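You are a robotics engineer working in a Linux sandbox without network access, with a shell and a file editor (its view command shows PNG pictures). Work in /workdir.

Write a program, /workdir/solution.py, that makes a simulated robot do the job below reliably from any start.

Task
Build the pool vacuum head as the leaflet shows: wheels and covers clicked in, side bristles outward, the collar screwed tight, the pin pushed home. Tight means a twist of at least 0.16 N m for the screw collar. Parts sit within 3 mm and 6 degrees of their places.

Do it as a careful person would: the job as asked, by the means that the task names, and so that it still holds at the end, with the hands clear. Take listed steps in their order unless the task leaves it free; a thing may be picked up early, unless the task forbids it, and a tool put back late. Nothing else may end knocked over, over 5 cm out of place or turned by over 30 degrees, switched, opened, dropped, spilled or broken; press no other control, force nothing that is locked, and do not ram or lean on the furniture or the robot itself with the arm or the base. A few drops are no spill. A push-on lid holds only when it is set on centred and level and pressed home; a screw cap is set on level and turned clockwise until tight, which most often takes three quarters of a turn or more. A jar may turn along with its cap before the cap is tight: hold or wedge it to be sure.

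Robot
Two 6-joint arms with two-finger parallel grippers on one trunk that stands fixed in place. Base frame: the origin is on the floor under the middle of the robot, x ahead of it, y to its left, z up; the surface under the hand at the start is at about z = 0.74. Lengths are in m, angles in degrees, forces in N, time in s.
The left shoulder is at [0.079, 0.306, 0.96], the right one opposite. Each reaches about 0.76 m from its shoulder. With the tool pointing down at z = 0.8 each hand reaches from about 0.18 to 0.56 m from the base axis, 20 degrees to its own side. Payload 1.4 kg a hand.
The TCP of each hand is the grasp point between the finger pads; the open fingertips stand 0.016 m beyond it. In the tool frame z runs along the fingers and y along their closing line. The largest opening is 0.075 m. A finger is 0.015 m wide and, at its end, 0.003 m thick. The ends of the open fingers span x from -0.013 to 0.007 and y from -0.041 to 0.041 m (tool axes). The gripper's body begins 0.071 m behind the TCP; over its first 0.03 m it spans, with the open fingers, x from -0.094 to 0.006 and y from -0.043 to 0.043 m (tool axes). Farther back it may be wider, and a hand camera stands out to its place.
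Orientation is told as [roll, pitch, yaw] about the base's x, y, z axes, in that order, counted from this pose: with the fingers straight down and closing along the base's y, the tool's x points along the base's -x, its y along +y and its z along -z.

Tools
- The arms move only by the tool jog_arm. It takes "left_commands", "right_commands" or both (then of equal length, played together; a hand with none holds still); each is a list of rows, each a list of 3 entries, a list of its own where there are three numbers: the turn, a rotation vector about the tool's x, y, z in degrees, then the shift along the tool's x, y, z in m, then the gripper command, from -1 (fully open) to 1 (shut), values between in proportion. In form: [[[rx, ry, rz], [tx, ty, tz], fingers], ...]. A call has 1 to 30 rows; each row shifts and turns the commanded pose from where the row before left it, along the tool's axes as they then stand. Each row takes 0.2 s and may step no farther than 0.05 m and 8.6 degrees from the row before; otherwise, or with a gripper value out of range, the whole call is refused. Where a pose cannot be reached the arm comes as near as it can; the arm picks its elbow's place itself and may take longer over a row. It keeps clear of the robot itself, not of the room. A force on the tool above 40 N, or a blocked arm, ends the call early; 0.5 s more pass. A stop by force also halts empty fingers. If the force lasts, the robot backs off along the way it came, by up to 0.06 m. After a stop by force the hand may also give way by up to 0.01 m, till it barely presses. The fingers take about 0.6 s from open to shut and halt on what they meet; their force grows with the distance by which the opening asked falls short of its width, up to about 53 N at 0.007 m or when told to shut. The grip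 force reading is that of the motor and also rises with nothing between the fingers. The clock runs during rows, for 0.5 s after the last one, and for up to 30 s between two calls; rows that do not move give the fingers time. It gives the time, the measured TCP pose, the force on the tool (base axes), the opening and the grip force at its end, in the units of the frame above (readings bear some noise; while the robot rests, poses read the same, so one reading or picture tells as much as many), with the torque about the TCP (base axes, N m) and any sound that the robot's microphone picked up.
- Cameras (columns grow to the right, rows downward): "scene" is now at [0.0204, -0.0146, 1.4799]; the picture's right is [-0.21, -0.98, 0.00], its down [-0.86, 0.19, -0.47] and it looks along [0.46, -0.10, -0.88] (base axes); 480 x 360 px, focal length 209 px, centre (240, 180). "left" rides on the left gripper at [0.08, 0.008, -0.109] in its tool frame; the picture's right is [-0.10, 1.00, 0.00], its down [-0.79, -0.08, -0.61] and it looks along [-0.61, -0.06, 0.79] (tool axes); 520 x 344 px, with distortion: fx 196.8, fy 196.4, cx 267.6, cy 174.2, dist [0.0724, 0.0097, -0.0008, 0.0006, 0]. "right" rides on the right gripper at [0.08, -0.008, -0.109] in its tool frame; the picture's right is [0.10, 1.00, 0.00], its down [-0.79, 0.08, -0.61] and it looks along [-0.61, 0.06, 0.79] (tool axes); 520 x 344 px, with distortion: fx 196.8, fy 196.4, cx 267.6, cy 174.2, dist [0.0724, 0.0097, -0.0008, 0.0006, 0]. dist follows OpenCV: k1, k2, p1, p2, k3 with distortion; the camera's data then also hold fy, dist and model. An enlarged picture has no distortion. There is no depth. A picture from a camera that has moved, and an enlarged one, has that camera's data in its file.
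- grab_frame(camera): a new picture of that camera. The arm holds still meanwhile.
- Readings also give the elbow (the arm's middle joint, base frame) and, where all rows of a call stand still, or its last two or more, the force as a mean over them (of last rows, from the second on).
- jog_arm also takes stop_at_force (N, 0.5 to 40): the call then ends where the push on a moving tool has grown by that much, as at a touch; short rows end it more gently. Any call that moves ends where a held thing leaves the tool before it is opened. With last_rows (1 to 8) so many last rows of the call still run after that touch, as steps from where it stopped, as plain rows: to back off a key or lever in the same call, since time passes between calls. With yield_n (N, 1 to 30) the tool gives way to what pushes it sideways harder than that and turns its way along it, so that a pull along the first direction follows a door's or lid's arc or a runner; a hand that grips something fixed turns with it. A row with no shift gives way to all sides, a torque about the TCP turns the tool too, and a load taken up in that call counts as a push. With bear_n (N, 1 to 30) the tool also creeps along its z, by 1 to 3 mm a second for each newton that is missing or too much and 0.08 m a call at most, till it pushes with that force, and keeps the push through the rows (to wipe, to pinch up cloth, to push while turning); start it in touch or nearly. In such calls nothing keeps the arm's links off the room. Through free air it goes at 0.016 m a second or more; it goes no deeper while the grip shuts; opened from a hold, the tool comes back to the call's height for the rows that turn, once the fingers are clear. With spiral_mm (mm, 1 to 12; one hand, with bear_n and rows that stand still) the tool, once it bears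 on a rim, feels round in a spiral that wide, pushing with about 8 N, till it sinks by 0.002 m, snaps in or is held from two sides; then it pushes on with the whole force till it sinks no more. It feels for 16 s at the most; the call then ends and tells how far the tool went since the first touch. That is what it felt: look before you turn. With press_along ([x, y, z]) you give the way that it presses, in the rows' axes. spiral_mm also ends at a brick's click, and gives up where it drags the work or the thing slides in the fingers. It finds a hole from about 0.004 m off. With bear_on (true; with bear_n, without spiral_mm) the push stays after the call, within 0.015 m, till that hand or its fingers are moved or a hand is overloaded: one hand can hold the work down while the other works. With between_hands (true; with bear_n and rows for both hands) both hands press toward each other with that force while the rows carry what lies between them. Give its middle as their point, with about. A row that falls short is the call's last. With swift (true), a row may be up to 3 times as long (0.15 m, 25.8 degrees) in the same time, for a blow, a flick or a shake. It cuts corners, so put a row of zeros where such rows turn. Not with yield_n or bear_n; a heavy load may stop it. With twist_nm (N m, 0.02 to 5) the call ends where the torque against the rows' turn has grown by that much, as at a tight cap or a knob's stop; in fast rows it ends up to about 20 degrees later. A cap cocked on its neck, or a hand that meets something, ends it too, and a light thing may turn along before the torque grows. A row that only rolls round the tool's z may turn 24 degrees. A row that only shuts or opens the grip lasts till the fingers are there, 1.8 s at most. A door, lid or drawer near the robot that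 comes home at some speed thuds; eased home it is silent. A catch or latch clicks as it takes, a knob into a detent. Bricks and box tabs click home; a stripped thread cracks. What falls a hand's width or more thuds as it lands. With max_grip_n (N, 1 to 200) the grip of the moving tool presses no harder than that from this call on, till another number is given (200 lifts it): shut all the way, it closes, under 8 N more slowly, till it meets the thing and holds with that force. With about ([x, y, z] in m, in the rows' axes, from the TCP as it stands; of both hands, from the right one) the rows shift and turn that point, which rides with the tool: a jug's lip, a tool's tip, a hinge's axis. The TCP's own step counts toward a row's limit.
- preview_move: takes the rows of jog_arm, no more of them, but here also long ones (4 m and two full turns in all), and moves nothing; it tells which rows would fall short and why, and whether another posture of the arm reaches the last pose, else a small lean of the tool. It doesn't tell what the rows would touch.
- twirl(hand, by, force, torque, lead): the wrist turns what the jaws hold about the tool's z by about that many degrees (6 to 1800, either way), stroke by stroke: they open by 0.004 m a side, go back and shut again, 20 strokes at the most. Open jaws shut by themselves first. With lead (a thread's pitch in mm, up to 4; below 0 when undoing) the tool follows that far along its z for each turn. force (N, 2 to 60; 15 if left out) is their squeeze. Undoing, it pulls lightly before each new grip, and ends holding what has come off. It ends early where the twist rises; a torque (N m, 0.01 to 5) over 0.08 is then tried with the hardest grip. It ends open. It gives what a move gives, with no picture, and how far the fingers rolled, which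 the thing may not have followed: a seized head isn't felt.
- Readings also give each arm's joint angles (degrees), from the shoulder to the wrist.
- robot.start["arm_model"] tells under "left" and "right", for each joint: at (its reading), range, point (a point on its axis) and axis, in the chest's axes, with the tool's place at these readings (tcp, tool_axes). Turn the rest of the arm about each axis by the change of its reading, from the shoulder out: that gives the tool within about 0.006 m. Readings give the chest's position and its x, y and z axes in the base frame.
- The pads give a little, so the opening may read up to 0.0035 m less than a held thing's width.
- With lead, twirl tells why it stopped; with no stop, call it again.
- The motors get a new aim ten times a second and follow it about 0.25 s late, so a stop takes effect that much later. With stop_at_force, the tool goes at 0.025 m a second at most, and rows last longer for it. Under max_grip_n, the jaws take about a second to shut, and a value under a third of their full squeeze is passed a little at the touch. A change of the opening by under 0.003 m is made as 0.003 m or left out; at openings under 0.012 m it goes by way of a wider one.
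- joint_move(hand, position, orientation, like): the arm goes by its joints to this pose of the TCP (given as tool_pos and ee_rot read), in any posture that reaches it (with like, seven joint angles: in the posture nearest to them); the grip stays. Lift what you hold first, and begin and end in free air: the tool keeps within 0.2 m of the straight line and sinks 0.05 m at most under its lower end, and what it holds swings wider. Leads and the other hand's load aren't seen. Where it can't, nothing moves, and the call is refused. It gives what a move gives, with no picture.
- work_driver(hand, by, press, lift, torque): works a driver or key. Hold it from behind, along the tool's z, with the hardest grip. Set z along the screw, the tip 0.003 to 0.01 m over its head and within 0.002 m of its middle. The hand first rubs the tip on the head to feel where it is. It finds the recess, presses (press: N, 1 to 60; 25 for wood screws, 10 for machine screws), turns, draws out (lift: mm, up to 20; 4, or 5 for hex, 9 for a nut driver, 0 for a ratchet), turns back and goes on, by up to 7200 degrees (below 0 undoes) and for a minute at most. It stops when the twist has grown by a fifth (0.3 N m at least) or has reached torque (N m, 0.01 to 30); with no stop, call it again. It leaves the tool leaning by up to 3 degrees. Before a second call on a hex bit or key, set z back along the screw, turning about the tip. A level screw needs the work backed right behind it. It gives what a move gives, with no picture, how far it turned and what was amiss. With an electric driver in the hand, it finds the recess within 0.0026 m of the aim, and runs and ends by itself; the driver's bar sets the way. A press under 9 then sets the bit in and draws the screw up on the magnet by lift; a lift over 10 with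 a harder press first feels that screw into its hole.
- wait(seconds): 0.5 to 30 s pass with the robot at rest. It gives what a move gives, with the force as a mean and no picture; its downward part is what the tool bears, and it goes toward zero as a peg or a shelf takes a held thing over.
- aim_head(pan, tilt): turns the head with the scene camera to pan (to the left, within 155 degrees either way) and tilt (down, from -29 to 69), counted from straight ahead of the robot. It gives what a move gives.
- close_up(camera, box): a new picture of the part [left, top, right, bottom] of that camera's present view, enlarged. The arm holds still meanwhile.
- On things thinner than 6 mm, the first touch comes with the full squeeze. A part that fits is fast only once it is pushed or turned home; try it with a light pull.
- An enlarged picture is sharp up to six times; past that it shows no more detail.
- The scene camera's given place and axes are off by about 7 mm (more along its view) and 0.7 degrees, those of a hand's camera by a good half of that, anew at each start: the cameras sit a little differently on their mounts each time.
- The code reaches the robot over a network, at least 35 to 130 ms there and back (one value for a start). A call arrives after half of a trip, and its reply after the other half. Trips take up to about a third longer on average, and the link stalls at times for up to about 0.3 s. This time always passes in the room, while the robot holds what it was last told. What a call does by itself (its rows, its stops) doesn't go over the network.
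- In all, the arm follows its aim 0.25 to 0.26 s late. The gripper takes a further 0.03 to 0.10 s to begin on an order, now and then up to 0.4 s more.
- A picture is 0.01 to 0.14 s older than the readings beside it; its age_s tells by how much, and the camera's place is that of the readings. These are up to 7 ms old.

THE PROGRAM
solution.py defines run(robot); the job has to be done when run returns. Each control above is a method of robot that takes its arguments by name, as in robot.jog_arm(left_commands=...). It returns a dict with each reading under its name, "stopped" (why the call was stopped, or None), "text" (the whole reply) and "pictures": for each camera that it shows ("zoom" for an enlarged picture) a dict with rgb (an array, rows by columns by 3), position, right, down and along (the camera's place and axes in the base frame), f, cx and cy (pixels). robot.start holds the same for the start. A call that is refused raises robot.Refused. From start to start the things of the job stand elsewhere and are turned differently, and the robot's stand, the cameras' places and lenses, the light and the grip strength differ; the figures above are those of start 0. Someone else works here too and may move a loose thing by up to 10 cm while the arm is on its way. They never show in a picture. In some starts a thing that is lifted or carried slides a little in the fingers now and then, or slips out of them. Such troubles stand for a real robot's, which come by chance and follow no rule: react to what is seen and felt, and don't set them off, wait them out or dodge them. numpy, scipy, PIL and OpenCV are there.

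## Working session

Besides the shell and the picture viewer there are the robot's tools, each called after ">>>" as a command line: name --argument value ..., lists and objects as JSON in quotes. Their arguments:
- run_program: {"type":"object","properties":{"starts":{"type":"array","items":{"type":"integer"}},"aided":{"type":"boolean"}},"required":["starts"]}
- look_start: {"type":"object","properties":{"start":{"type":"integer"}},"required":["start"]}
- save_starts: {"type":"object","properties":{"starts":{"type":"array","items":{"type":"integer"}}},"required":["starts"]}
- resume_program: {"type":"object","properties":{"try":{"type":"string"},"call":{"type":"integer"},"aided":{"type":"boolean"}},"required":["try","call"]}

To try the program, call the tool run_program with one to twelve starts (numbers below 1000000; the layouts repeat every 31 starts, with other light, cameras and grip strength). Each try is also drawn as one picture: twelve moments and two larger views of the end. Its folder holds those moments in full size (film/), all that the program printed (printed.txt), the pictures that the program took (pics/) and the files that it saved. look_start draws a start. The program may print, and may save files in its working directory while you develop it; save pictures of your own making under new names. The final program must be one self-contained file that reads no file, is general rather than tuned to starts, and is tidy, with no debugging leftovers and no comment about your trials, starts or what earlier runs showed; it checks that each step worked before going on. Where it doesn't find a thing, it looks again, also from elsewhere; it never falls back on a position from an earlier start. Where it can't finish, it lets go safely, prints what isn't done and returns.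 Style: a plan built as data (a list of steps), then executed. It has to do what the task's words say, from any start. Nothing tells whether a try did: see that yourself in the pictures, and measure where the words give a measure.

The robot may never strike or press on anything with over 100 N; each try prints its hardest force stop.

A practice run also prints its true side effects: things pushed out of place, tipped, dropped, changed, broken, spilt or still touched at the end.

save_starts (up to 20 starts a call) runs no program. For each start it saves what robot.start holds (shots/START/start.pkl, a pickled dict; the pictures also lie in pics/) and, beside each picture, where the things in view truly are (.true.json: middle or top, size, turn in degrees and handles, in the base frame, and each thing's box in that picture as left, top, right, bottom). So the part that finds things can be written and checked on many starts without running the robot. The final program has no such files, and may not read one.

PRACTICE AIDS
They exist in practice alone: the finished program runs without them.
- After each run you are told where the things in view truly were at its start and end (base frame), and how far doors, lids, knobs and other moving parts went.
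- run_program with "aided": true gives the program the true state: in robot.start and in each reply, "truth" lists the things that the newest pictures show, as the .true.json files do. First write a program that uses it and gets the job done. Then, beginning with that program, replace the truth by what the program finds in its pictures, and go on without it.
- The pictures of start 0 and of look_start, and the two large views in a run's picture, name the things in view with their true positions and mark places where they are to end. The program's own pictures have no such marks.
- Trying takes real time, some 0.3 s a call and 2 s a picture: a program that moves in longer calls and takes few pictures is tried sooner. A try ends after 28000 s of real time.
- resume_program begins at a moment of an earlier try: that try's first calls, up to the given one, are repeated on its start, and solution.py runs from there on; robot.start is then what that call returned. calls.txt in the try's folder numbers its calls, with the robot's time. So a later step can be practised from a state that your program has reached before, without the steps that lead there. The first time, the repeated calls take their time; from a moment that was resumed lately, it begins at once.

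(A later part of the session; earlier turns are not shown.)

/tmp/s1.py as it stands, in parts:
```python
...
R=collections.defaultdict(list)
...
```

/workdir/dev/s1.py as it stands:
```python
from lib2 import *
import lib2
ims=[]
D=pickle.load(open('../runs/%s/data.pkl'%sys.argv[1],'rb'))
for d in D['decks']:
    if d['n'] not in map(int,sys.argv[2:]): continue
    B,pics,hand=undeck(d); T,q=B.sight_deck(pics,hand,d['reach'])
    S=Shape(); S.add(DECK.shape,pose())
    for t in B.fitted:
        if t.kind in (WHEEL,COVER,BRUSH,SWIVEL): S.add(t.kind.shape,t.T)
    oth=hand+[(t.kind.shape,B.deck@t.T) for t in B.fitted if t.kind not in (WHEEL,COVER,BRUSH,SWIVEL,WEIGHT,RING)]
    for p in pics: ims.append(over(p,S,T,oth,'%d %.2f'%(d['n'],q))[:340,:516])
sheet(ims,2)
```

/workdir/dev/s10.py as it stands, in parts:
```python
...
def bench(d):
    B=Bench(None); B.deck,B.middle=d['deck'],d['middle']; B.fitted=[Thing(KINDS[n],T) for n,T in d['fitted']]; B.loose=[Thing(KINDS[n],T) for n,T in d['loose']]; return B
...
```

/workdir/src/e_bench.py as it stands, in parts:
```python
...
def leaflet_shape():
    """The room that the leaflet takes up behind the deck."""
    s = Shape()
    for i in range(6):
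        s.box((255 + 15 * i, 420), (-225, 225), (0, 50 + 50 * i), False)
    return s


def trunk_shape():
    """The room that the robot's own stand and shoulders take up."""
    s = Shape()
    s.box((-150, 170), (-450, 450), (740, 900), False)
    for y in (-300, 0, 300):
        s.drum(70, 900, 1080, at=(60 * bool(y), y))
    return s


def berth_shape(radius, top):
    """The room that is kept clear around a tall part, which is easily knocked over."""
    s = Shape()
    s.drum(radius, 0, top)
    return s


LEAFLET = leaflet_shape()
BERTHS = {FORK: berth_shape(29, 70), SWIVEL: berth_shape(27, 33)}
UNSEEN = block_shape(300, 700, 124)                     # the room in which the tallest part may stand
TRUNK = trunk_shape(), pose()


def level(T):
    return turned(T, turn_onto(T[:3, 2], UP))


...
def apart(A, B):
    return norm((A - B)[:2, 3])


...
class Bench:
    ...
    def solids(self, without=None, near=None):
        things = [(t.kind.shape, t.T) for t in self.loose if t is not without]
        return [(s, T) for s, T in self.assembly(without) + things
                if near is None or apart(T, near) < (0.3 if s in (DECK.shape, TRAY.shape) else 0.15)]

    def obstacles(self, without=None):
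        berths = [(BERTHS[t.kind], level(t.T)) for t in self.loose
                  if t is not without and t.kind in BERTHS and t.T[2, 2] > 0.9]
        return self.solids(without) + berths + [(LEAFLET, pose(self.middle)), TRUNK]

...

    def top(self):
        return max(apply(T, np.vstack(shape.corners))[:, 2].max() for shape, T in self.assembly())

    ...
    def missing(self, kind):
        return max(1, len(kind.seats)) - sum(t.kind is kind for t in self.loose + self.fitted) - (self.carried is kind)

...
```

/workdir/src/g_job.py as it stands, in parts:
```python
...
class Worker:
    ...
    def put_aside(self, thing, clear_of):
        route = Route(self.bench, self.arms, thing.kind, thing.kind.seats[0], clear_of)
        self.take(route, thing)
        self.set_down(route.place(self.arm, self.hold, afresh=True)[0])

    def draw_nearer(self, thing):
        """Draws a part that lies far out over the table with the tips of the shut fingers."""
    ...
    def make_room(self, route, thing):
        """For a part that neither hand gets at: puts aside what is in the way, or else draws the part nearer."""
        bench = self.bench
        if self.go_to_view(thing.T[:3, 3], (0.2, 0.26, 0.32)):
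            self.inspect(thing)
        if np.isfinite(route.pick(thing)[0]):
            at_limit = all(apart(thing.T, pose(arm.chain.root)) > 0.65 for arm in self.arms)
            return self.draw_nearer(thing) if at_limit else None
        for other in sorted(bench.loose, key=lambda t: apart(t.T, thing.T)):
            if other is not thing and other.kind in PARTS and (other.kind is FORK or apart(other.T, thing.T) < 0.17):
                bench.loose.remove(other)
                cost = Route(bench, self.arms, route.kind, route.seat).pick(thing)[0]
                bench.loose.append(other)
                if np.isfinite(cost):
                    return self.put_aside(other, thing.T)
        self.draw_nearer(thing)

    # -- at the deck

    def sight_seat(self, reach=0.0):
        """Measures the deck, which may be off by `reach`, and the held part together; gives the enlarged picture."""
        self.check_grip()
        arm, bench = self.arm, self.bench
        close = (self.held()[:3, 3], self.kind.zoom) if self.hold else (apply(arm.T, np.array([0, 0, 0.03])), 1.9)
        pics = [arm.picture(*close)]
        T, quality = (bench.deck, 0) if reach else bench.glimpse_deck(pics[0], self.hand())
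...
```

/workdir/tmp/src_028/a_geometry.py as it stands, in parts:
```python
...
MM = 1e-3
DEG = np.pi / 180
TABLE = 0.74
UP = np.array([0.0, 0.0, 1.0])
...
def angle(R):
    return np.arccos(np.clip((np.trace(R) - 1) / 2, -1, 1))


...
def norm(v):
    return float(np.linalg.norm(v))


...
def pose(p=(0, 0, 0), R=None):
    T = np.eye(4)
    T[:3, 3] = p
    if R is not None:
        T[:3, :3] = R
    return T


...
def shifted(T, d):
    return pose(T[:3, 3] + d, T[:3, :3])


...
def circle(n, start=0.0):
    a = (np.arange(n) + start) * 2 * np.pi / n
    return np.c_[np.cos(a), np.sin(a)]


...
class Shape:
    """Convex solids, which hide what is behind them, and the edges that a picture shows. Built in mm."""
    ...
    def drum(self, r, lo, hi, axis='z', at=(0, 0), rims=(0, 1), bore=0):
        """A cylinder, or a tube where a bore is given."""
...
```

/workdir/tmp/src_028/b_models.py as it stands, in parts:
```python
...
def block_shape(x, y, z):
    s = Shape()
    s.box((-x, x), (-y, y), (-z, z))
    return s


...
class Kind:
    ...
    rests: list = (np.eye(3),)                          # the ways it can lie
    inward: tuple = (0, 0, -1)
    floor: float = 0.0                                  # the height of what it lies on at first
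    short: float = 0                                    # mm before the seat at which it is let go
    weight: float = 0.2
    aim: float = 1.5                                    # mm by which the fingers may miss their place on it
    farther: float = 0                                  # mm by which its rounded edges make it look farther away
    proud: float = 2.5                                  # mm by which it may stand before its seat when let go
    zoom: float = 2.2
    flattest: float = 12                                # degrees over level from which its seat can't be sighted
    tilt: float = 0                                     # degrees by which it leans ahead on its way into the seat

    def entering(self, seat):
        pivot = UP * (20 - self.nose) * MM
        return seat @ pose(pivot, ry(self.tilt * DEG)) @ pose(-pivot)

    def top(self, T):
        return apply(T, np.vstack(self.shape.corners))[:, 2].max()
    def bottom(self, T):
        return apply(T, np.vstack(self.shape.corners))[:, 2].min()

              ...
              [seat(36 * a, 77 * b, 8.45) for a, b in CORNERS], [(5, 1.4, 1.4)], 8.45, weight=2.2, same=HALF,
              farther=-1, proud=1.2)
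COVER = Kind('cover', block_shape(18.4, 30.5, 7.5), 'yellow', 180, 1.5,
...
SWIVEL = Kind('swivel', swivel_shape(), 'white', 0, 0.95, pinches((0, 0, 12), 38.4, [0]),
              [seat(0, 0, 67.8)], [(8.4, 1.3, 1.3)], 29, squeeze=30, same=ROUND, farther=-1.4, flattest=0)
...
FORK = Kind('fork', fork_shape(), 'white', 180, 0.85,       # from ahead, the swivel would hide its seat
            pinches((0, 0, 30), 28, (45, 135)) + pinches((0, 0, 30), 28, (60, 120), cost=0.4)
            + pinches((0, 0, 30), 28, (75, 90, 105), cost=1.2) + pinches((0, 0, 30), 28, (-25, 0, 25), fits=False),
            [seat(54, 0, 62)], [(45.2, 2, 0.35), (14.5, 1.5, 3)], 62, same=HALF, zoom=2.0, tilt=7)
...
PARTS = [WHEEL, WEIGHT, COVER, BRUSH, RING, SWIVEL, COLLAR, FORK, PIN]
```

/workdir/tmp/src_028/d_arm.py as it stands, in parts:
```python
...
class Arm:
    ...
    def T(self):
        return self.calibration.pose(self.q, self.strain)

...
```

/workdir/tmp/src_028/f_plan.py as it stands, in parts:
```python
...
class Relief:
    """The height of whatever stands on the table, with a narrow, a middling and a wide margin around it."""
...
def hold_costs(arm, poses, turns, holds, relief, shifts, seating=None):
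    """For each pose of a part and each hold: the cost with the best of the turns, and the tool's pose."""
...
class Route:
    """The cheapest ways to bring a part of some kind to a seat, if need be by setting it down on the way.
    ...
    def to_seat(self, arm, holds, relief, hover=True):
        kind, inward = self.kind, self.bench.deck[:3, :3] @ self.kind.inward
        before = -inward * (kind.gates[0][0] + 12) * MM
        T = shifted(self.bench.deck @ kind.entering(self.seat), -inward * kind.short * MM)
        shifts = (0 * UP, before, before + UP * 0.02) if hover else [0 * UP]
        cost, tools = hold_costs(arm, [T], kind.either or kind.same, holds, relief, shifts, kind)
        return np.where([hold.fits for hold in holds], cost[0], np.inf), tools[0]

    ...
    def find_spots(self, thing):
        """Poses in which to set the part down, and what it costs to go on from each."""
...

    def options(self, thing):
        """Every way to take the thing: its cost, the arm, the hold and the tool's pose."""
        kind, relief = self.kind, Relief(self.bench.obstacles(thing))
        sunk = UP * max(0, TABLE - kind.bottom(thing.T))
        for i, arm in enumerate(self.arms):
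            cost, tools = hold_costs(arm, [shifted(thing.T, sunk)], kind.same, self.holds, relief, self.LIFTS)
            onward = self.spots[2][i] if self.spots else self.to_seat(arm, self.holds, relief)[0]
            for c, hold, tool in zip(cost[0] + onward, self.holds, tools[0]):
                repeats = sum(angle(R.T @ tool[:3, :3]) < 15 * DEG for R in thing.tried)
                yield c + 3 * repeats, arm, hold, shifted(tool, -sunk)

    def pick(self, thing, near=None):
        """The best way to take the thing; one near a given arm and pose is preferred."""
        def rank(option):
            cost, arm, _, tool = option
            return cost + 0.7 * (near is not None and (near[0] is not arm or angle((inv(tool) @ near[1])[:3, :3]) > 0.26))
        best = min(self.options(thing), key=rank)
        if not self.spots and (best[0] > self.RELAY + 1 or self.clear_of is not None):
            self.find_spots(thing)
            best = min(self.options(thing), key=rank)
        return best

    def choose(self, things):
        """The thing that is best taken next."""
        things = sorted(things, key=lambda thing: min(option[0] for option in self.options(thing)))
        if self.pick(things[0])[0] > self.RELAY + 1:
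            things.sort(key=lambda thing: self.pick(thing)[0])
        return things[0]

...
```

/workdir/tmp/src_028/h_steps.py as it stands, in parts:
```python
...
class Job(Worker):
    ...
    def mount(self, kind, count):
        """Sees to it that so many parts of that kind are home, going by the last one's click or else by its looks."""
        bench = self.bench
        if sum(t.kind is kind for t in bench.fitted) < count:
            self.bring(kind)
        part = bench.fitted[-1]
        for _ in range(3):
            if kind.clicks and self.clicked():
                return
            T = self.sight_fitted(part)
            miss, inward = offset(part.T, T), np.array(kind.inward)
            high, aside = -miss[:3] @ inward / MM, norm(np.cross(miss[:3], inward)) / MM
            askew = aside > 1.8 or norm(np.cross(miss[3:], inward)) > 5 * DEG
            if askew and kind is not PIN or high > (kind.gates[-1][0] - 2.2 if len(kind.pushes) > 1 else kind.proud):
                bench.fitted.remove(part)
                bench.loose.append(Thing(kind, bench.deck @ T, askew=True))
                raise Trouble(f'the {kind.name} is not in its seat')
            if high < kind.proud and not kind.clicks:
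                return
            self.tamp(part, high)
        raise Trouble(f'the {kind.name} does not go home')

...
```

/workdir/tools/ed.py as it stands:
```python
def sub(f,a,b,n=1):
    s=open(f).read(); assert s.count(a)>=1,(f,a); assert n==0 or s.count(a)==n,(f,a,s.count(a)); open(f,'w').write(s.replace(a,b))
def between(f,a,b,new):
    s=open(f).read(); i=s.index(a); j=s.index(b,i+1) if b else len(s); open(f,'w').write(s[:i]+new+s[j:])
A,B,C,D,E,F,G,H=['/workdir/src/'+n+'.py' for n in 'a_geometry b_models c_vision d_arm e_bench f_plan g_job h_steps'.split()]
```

```bash
cd /workdir; cat src/d_arm.py
```

```text
# ---------------------------------------------------------------- the arms

JOINTS = [0, 1, 3, 4, 5, 6]
STIFFNESS = np.array([80.0, 80, 80, 10, 10, 10])
MIDDLE = np.array([30, 35, 80, 60, 90, 0]) * DEG
PARKED = np.array([-105, 0, 105, 70, 90, 0]) * DEG
PLAY = 0.18 * DEG                                       # of the turntable, to either side
STRAIGHTEST = 15 * DEG                                  # that the elbow is let be
WIDEST = 75 * MM


class Trouble(Exception):
    """Something did not go as it should; the step may be tried again."""


class Lost(Trouble):
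    """A thing is not where it should be, on the table or in the hand."""


class Halted(Trouble):
    """A move has ended short of its goal."""


class Chain:
    """An arm's joints: a turntable, three hinges in one plane and a wrist whose two axes cross."""

    def __init__(self, model, chest):
        q = np.radians(model['at'])[JOINTS]
        points, axes = np.array(model['point'])[JOINTS] + chest, np.array(model['axis'])[JOINTS]
        self.limits = np.radians(model['range'])[JOINTS].T
        self.mirror = -np.sign(axes[0, 2])
        self.root = np.array([*points[0, :2], points[1, 2]])
        wrist = points[4] + axes[4] * (axes[4] @ (points[5] - points[4]))
        links = np.diff([self.root, *points[1:4], wrist], axis=0) @ rz(-self.mirror * q[0])[:, ::2]
        self.stub, self.lengths = links[0, 0], np.hypot(*links[1:].T)
        self.bend = np.arctan2(*links[2]) - q[1] - q[2]
        self.tcp = np.array(model['tool_axes']) @ (np.array(model['tcp']) + chest - wrist)

    def spans(self, q, longer=0):
        """The three links as vectors in the arm's plane."""
        a = np.cumsum(q[1:4]) + [0, self.bend, 0]
        return np.array([np.sin(a), 0 * a, np.cos(a)]).T * (self.lengths + longer)[:, None]

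    def levers(self, q):
        """How far out from each hinge the hand's weight hangs."""
        out = self.spans(q)[:, 0] * [1, 1, 1.7]
        return np.r_[0, np.cumsum(out[::-1])[::-1], 0, 0]

    def frames(self, q, longer=0):
        A = rz(-self.mirror * q[0])
        points = self.root + np.cumsum([[self.stub, 0, 0], *self.spans(q, longer)], axis=0) @ A.T
        B = A @ ry(q[1:4].sum() - np.pi)
        return points, A, B, B @ rx(self.mirror * (q[4] - np.pi / 2))

    def fk(self, q, longer=0):
        points, _, _, C = self.frames(q, longer)
        R = C @ rz(self.mirror * q[5]) @ DOWN
        return pose(points[3] + R @ self.tcp, R)

    def jacobian(self, q, at=np.zeros(3)):
        """How the joints shift a point of the tool's frame, and turn the tool."""
        points, A, B, C = self.frames(q)
        axes = np.array([-self.mirror * UP, A[:, 1], A[:, 1], A[:, 1], self.mirror * B[:, 0], self.mirror * C[:, 2]])
        return np.hstack([np.cross(axes, apply(self.fk(q), at) - [self.root, *points, points[3]]), axes]).T

    def ik(self, T, bent=0.0):
        """Joint angles for one pose or many. A pose that is too far out for an elbow that stays so much bent is
        drawn in, and the elbow's angle then tells by how much it falls short."""
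        x, y, z = np.moveaxis(T[..., :3, 3] - T[..., :3, :3] @ self.tcp - self.root, -1, 0)
        heading, M = np.arctan2(y, x), np.moveaxis(T[..., :3, :3] @ DOWN, (-1, -2), (1, 0))
        out, across = np.cos(heading) * M[0] + np.sin(heading) * M[1], np.cos(heading) * M[1] - np.sin(heading) * M[0]
        pitch = np.arctan2(out[2], M[2, 2]) + np.pi
        a, b, c = self.lengths
        r, z = np.hypot(x, y) - self.stub - c * np.sin(pitch), z - c * np.cos(pitch)
        short = np.maximum(0, r - np.sqrt(np.maximum(0, a * a + b * b + 2 * a * b * np.cos(bent) - z * z)))
        r = r - short
        elbow = np.arccos(np.clip((r * r + z * z - a * a - b * b) / (2 * a * b), -1, 1))
        shoulder = np.arctan2(r, z) - np.arctan2(b * np.sin(elbow), a + b * np.cos(elbow))
        return np.stack([-self.mirror * heading, shoulder, elbow - self.bend - 10 * short,
                         pitch - shoulder - elbow + self.bend,
                         np.pi / 2 - self.mirror * np.arcsin(np.clip(across[2], -1, 1)),
                         self.mirror * np.arctan2(across[0], across[1])], -1)

    def bounds(self):
        low, high = self.limits[0] + 2 * DEG, self.limits[1] - 2 * DEG
        low[2], low[4], high[4] = max(low[2], STRAIGHTEST - self.bend), max(low[4], 25 * DEG), min(high[4], 155 * DEG)
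        return low, high

    def leeway(self, q):
        """How far the tightest joint is from its end."""
        low, high = self.bounds()
        return np.minimum(q - low, high - q).min(-1)


class Calibration:
    """Where the tool truly is for given joint readings, learnt from views of the deck."""
    SPREAD = np.repeat([3 * DEG, 0.02, 0.04, 4 * MM, 10 * MM, 1.5 * DEG, 4 * MM, 1.5 * DEG, 0.08 * DEG],
                       [6, 6, 6, 3, 3, 3, 3, 3, 1])

    def __init__(self, chain):
        self.chain, self.views = chain, []
        self.use(np.zeros(len(self.SPREAD)))

    def use(self, values):
        self.values, e = values, values * self.SPREAD
        self.zero, self.scale, self.sag = e[:18].reshape(3, 6)
        self.longer = e[18:21]
        self.base = pose(self.chain.root + e[21:24], rot(e[24:27])) @ pose(-self.chain.root)
        self.tool = pose(e[27:30], rot(e[30:33]))
        self.play = (e[33] - PLAY) * np.eye(6)[0]

    def pose(self, q, strain=0):
        q = q + self.zero + self.scale * (q - MIDDLE) + self.play * strain + self.sag * self.chain.levers(q)
        return self.base @ self.chain.fk(q, self.longer) @ self.tool

    def rough_joints(self, T):
        q = self.chain.ik(inv(self.base) @ T @ inv(self.tool), STRAIGHTEST)
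        return q - self.zero - self.scale * (q - MIDDLE) - self.sag * self.chain.levers(MIDDLE)

    def joints(self, T, strain=0):
        """The readings at which the tool is at T, or as near as the arm gets."""
        wanted = self.rough_joints(T)
        q = np.clip(wanted, *self.chain.bounds())
        for _ in range(4):
            q = np.clip(q + wanted - self.rough_joints(self.pose(q, strain)), *self.chain.bounds())
        return q

    def learn(self, q, strain, T):
        def misfit(values):
            self.use(values)
            misses = [offset(self.pose(q, strain), T) for q, strain, T in self.views]
            return np.r_[(misses / np.repeat([0.6 * MM, 0.17 * DEG], 3)).ravel(), values]
        self.views.append((q, strain, T))
        self.use(least_squares(misfit, self.values, loss='soft_l1', f_scale=2.5, max_nfev=12, ftol=1e-3).x)


class Friction:
    """How far each joint's command must lead for it to come to rest at a place, learnt from every move."""
    YIELD = np.array([0.75, 0.75, 0.75, 0.36, 0.36, 0.36])
    STICKING = np.array([0.3, 0.9, 0.5, 0.45, 0.45, 0.3]) * DEG

    def __init__(self):
        self.terms = np.array([[0] * 6, [0.45, 1.9, 0.9, 1.3, 1.1, 1.0], [0] * 6, [0, 3, 1.5, 0, 0, 0]]).T * DEG
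        self.spread = np.tile(np.diag(np.array([0.6, 0.4, 1.5, 1.5]) * DEG) ** 2, (6, 1, 1))
        self.sticking = np.array([self.STICKING] * 2)

    @staticmethod
    def features(way, levers):
        out = levers - [0, 0.4, 0.25, 0, 0, 0]
        return np.array([np.ones(6), way, out, way * out]).T

    def lead(self, way, levers):
        return (self.terms * self.features(way, levers)).sum(1)

    def learn(self, way, levers, lead):
        self.spread += np.diag(np.array([0.03, 0.02, 0.02, 0.02]) * DEG) ** 2
        for j, x in enumerate(self.features(way, levers)):
            if way[j]:
                gain = self.spread[j] @ x / (x @ self.spread[j] @ x + (0.1 * DEG) ** 2)
                self.terms[j] += gain * np.clip(lead[j] - self.terms[j] @ x, -1.5 * DEG, 1.5 * DEG)
                self.spread[j] -= np.outer(gain, x @ self.spread[j])

    def kick(self, turns):
        """How far beyond its lead a command must go, for one row, to turn each joint by so much."""
        return np.sign(turns) * np.where(turns > 0, *self.sticking) + turns / self.YIELD

    def learn_kick(self, turns, got):
        short = np.clip(np.sign(turns) * (turns - got) / self.YIELD, -DEG, DEG)
        self.sticking += 0.25 * short * [turns > 0, turns < 0]
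        self.sticking = np.clip(self.sticking, self.STICKING - 0.8 * DEG, self.STICKING + 0.8 * DEG)


class Arm:
    def __init__(self, robot, side):
        self.robot, self.side = robot, side
        self.chain = Chain(robot.start['arm_model'][side], np.array(robot.start['chest position']))
        self.calibration, self.friction = Calibration(self.chain), Friction()
        self.lens = robot.start['pictures'][side]
        self.sounds, self.fingers, self.load = '', -1.0, 0.0
        self.q, self.strain = np.zeros(6), 0.0          # strain: at which side of its play the turntable is
        self.take(robot.start)
        self.aim, self.sent = self.q, self.chain.fk(self.q)
        self.mount = inv(self.chain.fk(self.q)) @ given_pose(self.lens)

    def take(self, reply):
        position, turn, self.opening = (reply[f'{self.side}_{key}'] for key in ('tool_pos', 'ee_rot', 'gripper_width'))
        q = self.chain.ik(pose(position, Rotation.from_euler('xyz', turn, degrees=True).as_matrix() @ DOWN))
        self.q, self.strain, self.reply = q, np.clip(self.strain + (q - self.q)[0] / PLAY, -1, 1), reply
        self.listen(reply)
        dev_reply(self, reply)  # DEV

    def listen(self, reply):
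        self.sounds += str(reply.get('heard') or '')
        if reply.get('heard'): note('HEARD', reply['heard'])  # DEV

    @property
    def T(self):
        return self.calibration.pose(self.q, self.strain)

    def picture(self, around=None, zoom=2.2):
        """The camera's whole view, or the part around a point, enlarged."""
        camera, size = self.T @ self.mount, np.array(self.lens['rgb'].shape[1::-1])
        box, distance = [2, 0, size[0] - 2, size[1]], (camera[2, 3] - TABLE) / max(0.6, -camera[2, 2])
        if around is not None:
            point = apply(inv(camera), around)
            u = point[:2] / max(0.05, point[2])
            u = u * (1 + self.lens['dist'][0] * (u @ u)) * self.lens['f'] + [self.lens['cx'], self.lens['cy']]
            corner = np.clip(u - size / zoom / 2, 0, size - size / zoom)
            box = np.r_[corner, corner + size / zoom]
        reply = self.robot.close_up(camera=self.side, box=[int(v) for v in box])
        self.listen(reply)
        return Picture(reply['pictures']['zoom'], camera, distance)

    def send(self, aims, **options):
        """Commands these joint angles, one a row. The robot rounds rows, so each makes up for the one before."""
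        rows = []
        for self.aim in np.clip(aims, self.chain.limits[0] + 0.005, self.chain.limits[1] - 0.005):
            goal = self.chain.fk(self.aim)
            step = offset(self.sent, goal)
            for left in range(int(max(norm(step[3:]) / (8.4 * DEG), norm(step[:3]) / 0.049)) + 1, 0, -1):
                shift, turn = offset(pose(), inv(self.sent) @ goal).reshape(2, 3) / left
                rows.append([np.round(turn / DEG, 2).tolist(), np.round(shift, 4).tolist(), self.fingers])
                self.sent = self.sent @ pose(rows[-1][1], rot(np.radians(rows[-1][0])))
        for i in range(0, len(rows), 30):
            self.take(self.robot.jog_arm(**{f'{self.side}_commands': rows[i:i + 30]}, **options))
            warnings = (key for key in self.reply if 'out of reach' in key or 'leant on' in key)
            reason = self.reply['stopped'] or next(warnings, None)
            if reason:
                self.sent = self.chain.fk(self.q)
                self.aim = np.clip(self.q + self.lead(np.zeros(6), self.q), *self.chain.bounds())
                self.resume()
                raise Halted(reason)

    def sag(self, q):
        return self.chain.jacobian(q)[2] * self.load / STIFFNESS

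    def lead(self, way, q):
        return self.friction.lead(way, self.chain.levers(q)) + self.sag(q)

    def follow(self, path, pace=4 * DEG, moving=None, learn=True, **options):
        """Goes through these joint angles, comes to rest at the last and slackens, so that no joint creeps on.
        Joints that hardly move are left alone."""
        path = np.vstack([self.q, path])
        along = np.r_[0, np.cumsum(abs(np.diff(path, axis=0)).max(1) + 1e-9)]
        left = np.cumsum(np.r_[0, np.minimum(pace, np.array([0.5, 1.2, 2.3]) * DEG), [pace] * int(along[-1] / pace)])
        stops = np.r_[0, along[-1] - left[left < along[-1]][::-1]]
        Q = np.array([np.interp(stops, along, joint) for joint in path.T]).T
        way, ways = np.zeros(6), []
        for i in range(len(Q) - 1):
            ahead = Q[min(i + 3, len(Q) - 1)] - Q[i]
            way = np.where(abs(ahead) > 0.15 * DEG, np.sign(ahead), np.where(way, way, np.sign(Q[-1] - Q[i])))
            ways.append(way)
        moving = np.ptp(Q, axis=0) > 0.3 * DEG if moving is None else moving
        aims = [Q[0] + self.lead(0.8 * ways[0], Q[0])] + [q + self.lead(way, q) for q, way in zip(Q[1:], ways)]
        slack = np.where(moving, Q[-1], self.q) + self.lead(np.zeros(6), Q[-1])
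        self.send([*np.where(moving, aims + aims[-1:] * 2, self.aim), slack], **options)
        way = way * (moving & (way * (Q[-1] - Q[max(0, len(Q) - 5)]) > 0.7 * DEG) & learn)
        dev_move(self, path, way, aims[-1])  # DEV
        self.friction.learn(way, self.chain.levers(self.q), aims[-1] - self.q - self.sag(self.q))

    def line(self, T, pace=3 * DEG, learn=True):
        """Moves the tool straight to T."""
        start = self.T
        step = offset(start, T)
        n = int(max(norm(step[:3]) / 0.015, norm(step[3:]) / (5 * DEG))) + 1
        turns = self.calibration.joints(T, self.strain) - self.q
        moving = abs(turns) > 0.3 * DEG
        strain = np.sign(turns[0]) if moving[0] else self.strain
        path = [self.calibration.joints(moved(start, step * i / n), strain) for i in range(1, n + 1)]
        self.follow(np.where(moving, path, self.q), pace, moving, learn)

    def corrections(self, T, at, joints):
        """The turns of these joints that bring a point of the tool to its place in T; with the last joint, the
        tool's heading too. Also how fast each joint moves the point."""
        now, rows = self.T, [0, 1, 2, 5][:len(joints)]
        lever = np.array([1, 1, 1, 0.04, 0.04, 0.04])
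        J = (self.chain.jacobian(self.q, at) * lever[:, None])[rows]
        miss = (np.r_[apply(T, at) - apply(now, at), offset(now, T)[3:]] * lever)[rows]
        turns = np.zeros(6)
        turns[joints] = np.linalg.lstsq(J[:, joints], miss, rcond=0.02)[0]
        return turns, np.linalg.norm(J, axis=0)

    def nudge(self, turns):
        """Turns joints by small angles. A steady pull would make them jump, so they get a short kick."""
        if turns[:3].any():
            turns = turns * (np.arange(6) < 3)
        far = abs(turns) > np.array([0.3, 1.1, 1.1, 1.1, 1.1, 1.1]) * DEG
        if far.any():
            return self.follow(self.q + turns * far, 1.2 * DEG, far, learn=False)
        start = self.q
        slack, kick = (start + self.lead(way, start) for way in (np.zeros(6), np.sign(turns)))
        self.send([slack, kick + self.friction.kick(turns), slack, slack])
        self.friction.learn_kick(turns, self.q - start)
        dev_kick(self, turns, start)  # DEV

    def trim(self, T, at, tolerance, joints=(1, 3, 4, 5), later=0):
        """Brings a point of the tool to its place in T, but for some turns that are left for later.
        It leaves off if the point stays far from there, as when the hand is caught."""
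        limit = np.inf
        for _ in range(12):
            turns, levers = self.corrections(T, at, list(joints))
            misses = abs(turns - later) * levers
            if (misses <= tolerance).all() or misses.max() > limit:
                break
            self.nudge((turns - later) * (misses > tolerance))
            limit = max(15 * MM, 0.8 * misses.max())
        note('trim', _, (turns - later) * levers * 1e3)  # DEV

    def press(self, force, at, beyond=np.zeros(3), rows=6):
        """Pushes with that force (base axes) at a point of the tool, having gone on by `beyond`."""
        J = self.chain.jacobian(self.q, at)
        goal = self.q + np.linalg.solve(J, np.r_[beyond, 0, 0, 0])
        torque = J[:3].T @ force
        way = np.clip(torque / STIFFNESS / (2 * DEG), -1, 1) * [1, 1, 1, 0, 0, 0]
        self.send([*np.linspace(self.aim, goal + torque / STIFFNESS + self.lead(way, goal), rows + 1)[1:]])

    def resists(self, way):
        """Whether the last joint, turned that way, stays put under a twist of about 0.3 N m."""
        start, last = self.q, np.arange(6) == 5
        self.send([start + self.lead(way * last, start) + way * last * a * DEG for a in (0.9, 1.8, 2.6, 2.6, 2.6)])
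        note('resists', (self.q - start) / DEG, np.round(self.reply[self.side + '_moment'], 2).tolist())  # DEV
        return way * (self.q - start)[5] < 0.9 * DEG

    def relax(self, rows=3):
        self.send(np.linspace(self.aim, self.q + self.lead(np.zeros(6), self.q), rows + 1)[1:])

    def rise(self, height):
        self.line(shifted(self.T, UP * height), learn=False)

    def prepare(self, width):
        """Has the fingers open that wide during the next move."""
        self.fingers = float(np.clip(1 - 2 * width / WIDEST, -1, 1))

    def open(self, width):
        self.prepare(width)
        self.send([self.aim] * 3)

    def shut(self, squeeze):
        self.fingers = 1.0
        self.send([self.aim] * 5, max_grip_n=squeeze)

    def resume(self):
        """Gives the robot the commanded pose anew, as rows only tell it changes."""
        T = self.chain.fk(self.aim)
        turn = Rotation.from_matrix(T[:3, :3] @ DOWN).as_euler('xyz', degrees=True)
        with suppress(self.robot.Refused):
            self.take(self.robot.joint_move(hand=self.side, position=list(T[:3, 3]), orientation=list(turn),
                                            like=list(np.insert(self.aim / DEG, 2, 0))))
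            self.sent = T
```

```bash
cd /workdir/tools; cat > /tmp/e90.py <<'EOF'
from ed import *
between(E,'def trunk_shape():','def berth_shape','''def shoulders_shape():
    """The room that the robot's own shoulders and neck take up."""
    s = Shape()
    for y in (-300, 0, 300):
        s.drum(70, 900, 1080, at=(60 * bool(y), y))
    return s


''')
between(E,'LEAFLET = leaflet_shape()','def level','''LEAFLET = leaflet_shape()
BERTHS = {FORK: berth_shape(29, 70), SWIVEL: berth_shape(27, 33)}
WIDE_BERTHS = {FORK: berth_shape(48, 95), SWIVEL: berth_shape(35, 45)}
UNSEEN = block_shape(300, 700, 124)                     # the room in which the tallest part may stand
SHOULDERS = shoulders_shape(), pose()
TRUNK = block_shape(160, 450, 80), pose([0.01, 0, 0.82])


''')
between(E,'    def obstacles(self','    def top(self)','''    def obstacles(self, without=None, berths=BERTHS):
        tall = [(berths[t.kind], level(t.T)) for t in self.loose
                if t is not without and t.kind in berths and t.T[2, 2] > 0.9]
        return self.solids(without) + tall + [(LEAFLET, pose(self.middle)), SHOULDERS]

    def airspace(self):
        """What a hand on its way keeps off, with all the room that the fork may take up if it has not been found."""
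        unseen = [(UNSEEN, pose(self.middle + [0.1, 0, 0]))] * self.missing(FORK)
        return self.obstacles(berths=WIDE_BERTHS) + [TRUNK] + unseen

''')
between(F,'    def options(self, thing):','    def pick(self','''    def options(self, thing, shift=0 * UP):
        """Every way to take the thing: its cost, the arm, the hold and the tool's pose."""
        kind, relief = self.kind, Relief(self.bench.obstacles(thing))
        sunk = UP * max(0, TABLE - kind.bottom(thing.T))
        for i, arm in enumerate(self.arms):
            cost, tools = hold_costs(arm, [shifted(thing.T, sunk + shift)], kind.same, self.holds, relief, self.LIFTS)
            onward = self.spots[2][i] if self.spots else self.to_seat(arm, self.holds, relief)[0]
            for c, hold, tool in zip(cost[0] + onward, self.holds, tools[0]):
                repeats = sum(angle(R.T @ tool[:3, :3]) < 15 * DEG for R in thing.tried)
                yield c + 3 * repeats, arm, hold, shifted(tool, -sunk)

''')
sub(F,'''    def choose(self, things):''','''    def sure(self, thing):
        """Whether a hand gets at the thing, also if that lies a little off where it seems to."""
        if not self.spots:
            self.find_spots(thing)
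        shifts = np.c_[circle(4), np.zeros(4)] * 5 * MM
        return all(any(np.isfinite(option[0]) for option in self.options(thing, shift)) for shift in shifts)

    def choose(self, things):''')
between(G,'        if np.isfinite(route.pick(thing)[0]):\n            at_limit','    # -- at the deck','''        if route.sure(thing):
            return
        for other in sorted(bench.loose, key=lambda t: apart(t.T, thing.T)):
            if other is not thing and other.kind in PARTS and (other.kind is FORK or apart(other.T, thing.T) < 0.17):
                bench.loose.remove(other)
                in_the_way = Route(bench, self.arms, route.kind, route.seat).sure(thing)
                bench.loose.append(other)
                if in_the_way:
                    return self.put_aside(other, thing.T)
        self.draw_nearer(thing)

''')
sub(B,'''    zoom: float = 2.2
''','''    slant: float = 5                                    # degrees by which it may seem tilted in its seat
    zoom: float = 2.2
''')
sub(B,'farther=-1, proud=1.2)','farther=-1, proud=1.2, slant=2.8)')
sub(H,'norm(np.cross(miss[3:], inward)) > 5 * DEG','norm(np.cross(miss[3:], inward)) > kind.slant * DEG')
EOF
PYTHONPATH=. python /tmp/e90.py; cd ..; grep -n "TRUNK" src/*.py dev/*.py | head; cat dev/lib2.py | head -30; cat /tmp/s1.py
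```

```text
src/e_bench.py:33:TRUNK = block_shape(160, 450, 80), pose([0.01, 0, 0.82])
src/e_bench.py:84:        return self.obstacles(berths=WIDE_BERTHS) + [TRUNK] + unseen
dev/l3.py:12:        for solids in ([TRUNK],[TRUNK,(LEAFLET,pose(B.middle))]+B.assembly(),[TRUNK,(LEAFLET,pose(B.middle))]+B.assembly()+[(o.kind.shape,o.T) for o in B.loose if o.kind in later]):
import os,pickle,glob,sys,time
_d=os.path.dirname(os.path.abspath(__file__))
for _f in sorted(glob.glob(os.path.join(_d,'../src/*.py'))): exec(compile(open(_f).read(),_f,'exec'))
exec(open(os.path.join(_d,'draw.py')).read())
def dev_reply(*a): pass
dev_views=dev_kick=dev_move=dev_fit=dev_deck=note=dev_reply
np.set_printoptions(precision=2,suppress=True,linewidth=200)
def mosaic0(D):
    t=D['tiles']; w=D['wide']; out=[]
    for k,z in enumerate(t):
        x,y=k%4*120,100+k//4*90; a=w['rgb'][y:y+90,x:x+120].astype(np.float32); b=cv2.resize(z['rgb'],(120,90),interpolation=cv2.INTER_AREA).astype(np.float32)
        out.append(np.clip(z['rgb']*np.median((a+5)/(b+5),(0,1)),0,255).astype(np.uint8))
    return dict(t[0],rgb=np.vstack([np.hstack(out[:4]),np.hstack(out[4:])]))
KINDS={k.name:k for k in PARTS+[TRAY,STAND]}
def unpic(p):
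    return Picture(dict(rgb=cv2.imdecode(p['jpg'],1),f=p['f'],cx=p['c'][0]+.5,cy=p['c'][1]+.5),p['cam'],p.get('d',.2))
def undeck(d):
    B=Bench(None); B.deck=d['deck'].copy(); B.fitted=[Thing(KINDS[n],T) for n,T in d['fitted']]
    return B,[unpic(p) for p in d['pics']],[(hand_shape(d['w']),d['tool'])]+[(KINDS[n].shape,T) for n,T in d['held']]
def over(pic,shape,T,others,txt='',col=(255,0,0),im=None):
    im=pic.rgb.copy() if im is None else im
    for p in visible(shape,T,pic,others,5)[1]: cv2.circle(im,tuple(np.round(p*16).astype(int)),8,col,-1,cv2.LINE_AA,4)
    cv2.putText(im,txt,(3,14),0,.5,(0,255,0),1); return im
def sheet(ims,cols,f='/workdir/tmp/m.png'):
    ims=list(ims)+[np.zeros_like(ims[0])]*(-len(ims)%cols)
    cv2.imwrite(f,np.vstack([np.hstack(ims[i:i+cols]) for i in range(0,len(ims),cols)])[...,::-1])
U=np.repeat([MM,DEG],3)
import re,glob,numpy as np,collections
np.set_printoptions(precision=1,suppress=True,linewidth=200)
R=collections.defaultdict(list)
for f in sorted(glob.glob('runs/02[5678]_*/log.txt')):
    for l in open(f):
        m=re.search(r'(\d+)\s+SEATED (\w+) (\S+) (\S+) \[(.*?)\] \[(.*?)\]',l)
        if m: R[m[2]].append((f[5:-8],int(m[1]),float(m[3]),float(m[4]),np.array(m[5].split(),float),np.array(m[6].split(),float)))
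for k,v in R.items():
    a=np.array([x[4] for x in v]); tilt=np.hypot(a[:,3],a[:,4])
    print(k,len(v),'tilt pct',np.percentile(tilt,[50,90,97,99,100]),'z pct',np.percentile(a[:,2],[1,10,50,90,99]))
for x in sorted(R['weight'],key=lambda x:-np.hypot(*x[4][3:5]))[:14]: print(x)
print()
for x in sorted(R['weight'],key=lambda x:-x[4][2])[:8]: print(x)
print()
for x in sorted(R['brush'],key=lambda x:-np.hypot(*x[4][3:5]))[:8]: print(x)
for x in sorted(R['swivel'],key=lambda x:-np.hypot(*x[4][3:5]))[:5]: print(x)
```

```bash
cd /workdir; cat dev/hooks.py; cat dev/mock.py
```

```text
import pickle, time, traceback, os
np.set_printoptions(precision=1, suppress=True, linewidth=220)
DEV = dict(moves=[], fits=[], decks=[], t=0, n=0, keys=set(), log=None, calls=0)
def note(*a):
    if DEV['log'] is None: DEV['log'] = open('log.txt', 'w')
    print('%4d %5.0f' % (DEV['calls'], DEV['t']), *a, file=DEV['log'], flush=True)
def dev_reply(arm, r):
    DEV['t'] = r['time']
    new = set(r) - DEV['keys']; DEV['keys'] |= set(r)
    if new and len(new) < 6: note('KEYS', {k: str(r[k])[:150] for k in new})
    if r.get('stopped'): note('STOPPED', r['stopped'], '|', r['text'][:300].replace('\n', ' '))
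def dev_move(arm, path, way, peak):
    DEV['moves'].append(dict(t=DEV['t'], side=arm.side, q0=path[0], goal=path[-1], q=arm.q, aim=peak, way=way, load=arm.load))
def dev_kick(arm, turns, start): DEV.setdefault('kicks', []).append(dict(t=DEV['t'], side=arm.side, turns=turns, got=arm.q - start, q=start, st=arm.friction.sticking.copy(), load=arm.load))
def dev_pic(pic): return dict(jpg=cv2.imencode('.jpg', pic.rgb, [1, 95])[1], f=pic.f, c=pic.centre, cam=pic.T, d=pic.distance)
def dev_deck(bench, pics, hand, reach):
    w = DEV['w']; K = {id(k.shape): k.name for k in PARTS}
    DEV['decks'].append(dict(n=DEV['n'] + 1, t=DEV['t'], pics=[dev_pic(p) for p in pics], tool=hand[0][1], w=w.arm.opening, held=[(K[id(s)], T) for s, T in hand[1:]], reach=reach, deck=bench.deck, side=w.arm.side,
                             fitted=[(t.kind.name, t.T) for t in bench.fitted], q=w.arm.q, strain=w.arm.strain, mount=w.arm.mount, load=w.arm.load))
def dev_fit(stage, name, q, T, pic=None, shape=None, others=(), extra=None):
    if pic is None: return
    DEV['n'] += 1; os.makedirs('ov', exist_ok=True); im = pic.rgb.copy()
    for p in visible(shape, T, pic, others, 6)[1]: cv2.circle(im, tuple(np.round(p * 16).astype(int)), 8, (255, 0, 0), -1, cv2.LINE_AA, 4)
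    cv2.putText(im, '%d %s %s %s' % (DEV['n'], stage, name, np.round(q, 2).tolist()), (3, 14), 0, .5, (0, 255, 0), 1)
    cv2.imwrite('ov/%03d_%s_%s.jpg' % (DEV['n'], stage, name), im[..., ::-1])
    if stage != 'deck': note('   fit', DEV['n'], stage, name, np.round(q, 2).tolist(), T[:3, 3] * 1e3)
    if stage in ('inspect', 'held', 'seated'):
        DEV['fits'].append(dict(n=DEV['n'], stage=stage, name=name, q=q, T=T, jpg=cv2.imencode('.jpg', pic.rgb, [1, 93])[1], f=pic.f, c=pic.centre, cam=pic.T, tool=others[0][1], w=DEV['w'].arm.opening, deck=DEV['w'].bench.deck, extra=extra))
class Counting:
    def __init__(s, robot): s.r = robot; s.start = robot.start; s.Refused = robot.Refused
    def __getattr__(s, k):
        def f(**kw):
            DEV['calls'] += 1
            return getattr(s.r, k)(**kw)
        return f
def dev_state(w, name, step):
    S = dict(calls=DEV['calls'], step=step, arms=[{k: getattr(a, k) for k in ('aim', 'q', 'mount', 'fingers', 'load', 'opening', 'strain')} | dict(cal=a.calibration.values, views=a.calibration.views, fr=(a.friction.terms, a.friction.spread)) for a in w.arms],
             arm=w.arm and w.arm.side, deck=w.bench.deck, middle=w.bench.middle, loose=[(t.kind.name, t.T) for t in w.bench.loose], fitted=[(t.kind.name, t.T) for t in w.bench.fitted],
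             start={k: v for k, v in DEV['start'].items() if k not in ('pictures', 'text', 'truth')} | dict(pictures={k: dict(v, rgb=v['rgb'].shape) for k, v in DEV['start']['pictures'].items()}))
    os.makedirs('state', exist_ok=True); pickle.dump(S, open('state/%s.pkl' % name, 'wb')); note('STATE', name)
def dev_restore(robot, S):
    now = robot.start; st = S['start']; robot.start = DEV['start'] = dict(st, pictures={k: dict(v, rgb=np.zeros(v['rgb'], np.uint8)) for k, v in st['pictures'].items()})
    w = DEV['w'] = Job(robot); K = {k.name: k for k in PARTS + [TRAY, STAND]}
    for a, s in zip(w.arms, S['arms']):
        for k in ('aim', 'q', 'mount', 'fingers', 'load', 'opening', 'strain'): setattr(a, k, s[k])
        a.sent = a.chain.fk(a.aim); a.calibration.use(s['cal']); a.calibration.views = s['views']; a.friction.terms, a.friction.spread = s['fr']
        if a.side == S['arm']: w.arm = a
    b = w.bench; b.deck, b.middle = S['deck'], S['middle']; b.loose = [Thing(K[n], T) for n, T in S['loose']]; b.fitted = [Thing(K[n], T) for n, T in S['fitted']]
    DEV['calls'] = S['calls']; w.step = S['step']
    return w
def dev_save():
    pickle.dump(dict(moves=DEV['moves'], fits=DEV['fits'], decks=DEV['decks'], kicks=DEV.get('kicks'), views=DEV.get('views'), wides=DEV.get('wides')), open('data.pkl', 'wb'))
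def dev_claim(tag):
    for k in range(99):
        try: os.close(os.open('/tmp/claim_%s_%d' % (tag, k), os.O_CREAT | os.O_EXCL)); return k
        except FileExistsError: pass
def dev_run(robot, only=range(99), state=None, go_on=False):
    robot = Counting(robot); DEV['start'] = robot.start; t0 = time.time(); failed = []
    w = DEV['w'] = dev_restore(robot, state) if state else Job(robot)
    try:
        for i, (name, *step) in enumerate(plan()):
            if state and i <= state['step'] or i not in only or {18: 17, 20: 19}.get(i) in failed: continue
            note('STEP', i, name, 'real %.0f cpu %.0f' % (time.time() - t0, time.process_time()))
            trouble = w.attempt(*step)
            if trouble:
                print('FAILED', name, repr(trouble)); failed += [i] + [20] * (i == 19); w.give_up()
                if not go_on or i == 0: break
            dev_state(w, '%02d' % i, i); dev_save()
    except Exception as e:
        note(traceback.format_exc()); print(repr(e))
    dev_save()
def dev_views(w, kind, T, views):
    b = w.bench
    DEV.setdefault('views', []).append(dict(t=DEV['t'], name=kind.name, T=T, views=[[dev_pic(p) for p in v] for v in views], deck=b.deck, middle=b.middle, truth=DEV.get('truth'),
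        fitted=[(t.kind.name, t.T) for t in b.fitted], loose=[(t.kind.name, t.T) for t in b.loose]))
_suspects = Bench.suspects
def suspects(b, kind, pic, hand, around):
    DEV.setdefault('wides', []).append(dict(t=DEV['t'], name=kind.name, pic=dev_pic(pic), tool=hand[0][1], w=DEV['w'].arm.opening, deck=b.deck, middle=b.middle, truth=DEV.get('truth'),
        fitted=[(t.kind.name, t.T) for t in b.fitted], loose=[(t.kind.name, t.T) for t in b.loose]))
    return _suspects(b, kind, pic, hand, around)
Bench.suspects = suspects
"""mock.py layouts...: runs the whole plan on an ideal robot with the vision patched out."""
from lib2 import *
import lib2, traceback
V=os.environ.get('V')
class Mock:
    class Refused(Exception): pass
    def __init__(s,st):
        s.start=pickle.load(open(f'../shots/{st%31}/start.pkl','rb')); s.r={k:v for k,v in s.start.items() if k!='pictures'}; s.r['stopped']=None; s.calls=0; s.t=0
        s.cmd={d:pose(s.r[d+'_tool_pos'],Rotation.from_euler('xyz',s.r[d+'_ee_rot'],degrees=True).as_matrix()@DOWN) for d in ('left','right')}; s.q={}; s.turned=0
    def out(s,d):
        a=s.w.arms[d=='right']; c=a.chain.ik(s.cmd[d])-a.sag(a.q); q=s.q.get(d,c); b=a.friction.lead(np.ones(6),a.chain.levers(q))-a.friction.lead(np.zeros(6),a.chain.levers(q))
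        s.q[d]=q=np.clip(q,c-abs(b),c+abs(b)); T=a.chain.fk(q)
        s.r[d+'_tool_pos']=T[:3,3]; s.r[d+'_ee_rot']=Rotation.from_matrix(T[:3,:3]@DOWN).as_euler('xyz',degrees=True)
    def jog_arm(s,left_commands=None,right_commands=None,**o):
        s.calls+=1; r={}
        for d,rows in (('left',left_commands),('right',right_commands)):
            for t,sh,f in rows or ():
                assert norm(t)<=8.6 and norm(sh)<=.05 and abs(f)<=1 and len(rows)<=30
                s.cmd[d]=s.cmd[d]@pose(sh,rot(np.array(t)*DEG)); s.out(d); s.t+=.2
                s.r[d+'_gripper_width']=(1-f)/2*WIDEST if f<1 else s.width
                if 'twist_nm' in o:
                    s.turned+=abs(t[2])
                    if s.turned>300: return dict(s.r,stopped='twist')
        s.t+=.6
        return dict(s.r)
    def joint_move(s,hand,position,orientation,like):
        s.cmd[hand]=pose(position,Rotation.from_euler('xyz',orientation,degrees=True).as_matrix()@DOWN); s.out(hand); return dict(s.r)
    def close_up(s,camera,box): return dict(pictures=dict(zoom=dict(rgb=np.full((86,130,3),128,np.uint8),f=50,cx=65,cy=43)))
    def wait(s,seconds): return dict(s.r)
lib2.measure=lambda shape,T,*a,**k:(T,.6)
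Bench.inspect=lambda *a,**k:True
Bench.sight_deck=Bench.glimpse_deck=lambda s,*a,**k:(s.deck,.5)
Worker.find_fingers=lambda s:True
Calibration.learn=lambda s,*a:s.views.append(a)
Friction.learn=lambda *a:None
_pick=Route.pick; _take=Worker.take; _press=Arm.press; _over=Bench.overview
def pick(s,*a):
    r=_pick(s,*a); R.width=r[2].width; return r
Route.pick=pick
def press(s,force,at,*a,**k):
    aim=s.aim; _press(s,force*.02,at,*a)
    if norm(force)>(30 if len(R.w.bench.fitted)%3==0 else 15): s.sounds+='snap'
Arm.press=press
def nudge(s,turns): s.follow(s.q+turns,moving=turns!=0)
Arm.nudge=nudge
Arm.resists=lambda s,w:True
_sf=Worker.sight_fitted
PINS=[]
Worker.sight_fitted=lambda s,p:(_sf(s,p),shifted(p.T,[0,-PINS.pop(0)*MM,0]) if p.kind is PIN and PINS else p.T)[1]
RELAYS=[]
_sq=Job.squeeze_pin
def sq(s,*a): R.width=.0536; _sq(s,*a)
Job.squeeze_pin=sq
_sd=Worker.set_down
def sd(s,*a): RELAYS.append(s.kind.name); return _sd(s,*a)
Worker.set_down=sd
_dn=Worker.draw_nearer
def dn(s,t):
    pull=best_pull(s.arms,t,Relief(s.bench.obstacles(t)))[2]; RELAYS.append('PULL-'+t.kind.name); sv=s.survey
    s.survey=lambda: s.bench.loose.append(Thing(t.kind,shifted(t.T,pull*.8))); _dn(s,t); del s.survey
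Worker.draw_nearer=dn
_pa=Worker.put_aside
def pa(s,t,c): _pa(s,t,c); RELAYS.append('ASIDE(%d,%d)'%tuple(s.bench.loose[-1].T[:2,3]*1e3))
Worker.put_aside=pa
_fi=ForkSeating.__init__
def fi(s,*a):
    _fi(s,*a); RELAYS.append('fork-leeway'+str([int(s.arm.chain.leeway(s.arm.calibration.rough_joints(s.goal(b)))/DEG) for b in (60,14,3)]))
ForkSeating.__init__=fi
_gv=Worker.go_to_view
def gv(s,p,*a,**k):
    r=_gv(s,p,*a,**k)
    if 'along' in k and len(PINS)==4: RELAYS.append('pinview%s'%np.round((s.arm.T@s.arm.mount)[:3,3]*1e3-p*1e3).astype(int).tolist())
    return r
Worker.go_to_view=gv
if V: lib2.note=lambda *a: print('  ',*a) if a[0] in V.split(',') or V=='all' else None
else: lib2.note=lambda *a: print('   ',*a) if a[0]=='TROUBLE' else None
for st in map(int,sys.argv[1:]):
    D=pickle.load(open(glob.glob(f'../runs/*_start{st}/scene.pkl')[0],'rb')); m=mosaic0(D); lib2.mosaic=lambda r: Picture(m,given_pose(m),.85)
    PINS[:]=[12,12,9,9,0]; R=Mock(st); w=R.w=Job(R); t0=time.time(); R.width=.05
    def over(s):
        if s.deck is None:
            f=f'../tmp/over{st}.pkl'
            if os.path.exists(f):
                s.deck,s.middle,L=pickle.load(open(f,'rb')); s.loose=[Thing(KINDS[n],T) for n,T in L]
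            else:
                _over(s); pickle.dump((s.deck,s.middle,[(t.kind.name,t.T) for t in s.loose]),open(f,'wb'))
            print(st,'missing',[k.name for k in PARTS if s.missing(k)],end=' ')
            for k in PARTS:
                if s.missing(k): s.loose.append(Thing(k,k.lying(rz(1),*(s.middle[:2]+[.22,-.27]))))
    Bench.overview=over
    try:
        for name,*step in plan():
            if V: print(name)
            tr=w.attempt(*step)
            if tr:
                print(st,'FAILED',name,repr(tr)); pickle.dump((w.bench.deck,w.bench.middle,[(t.kind.name,t.T) for t in w.bench.loose],[(t.kind.name,t.T) for t in w.bench.fitted]),open(f'../tmp/fail{st}.pkl','wb')); break
    except Exception: traceback.print_exc()
    print(st,'calls',R.calls,'time %.0f'%R.t,'cpu %.0f'%(time.time()-t0),'relays',*RELAYS,flush=True); RELAYS.clear()
```

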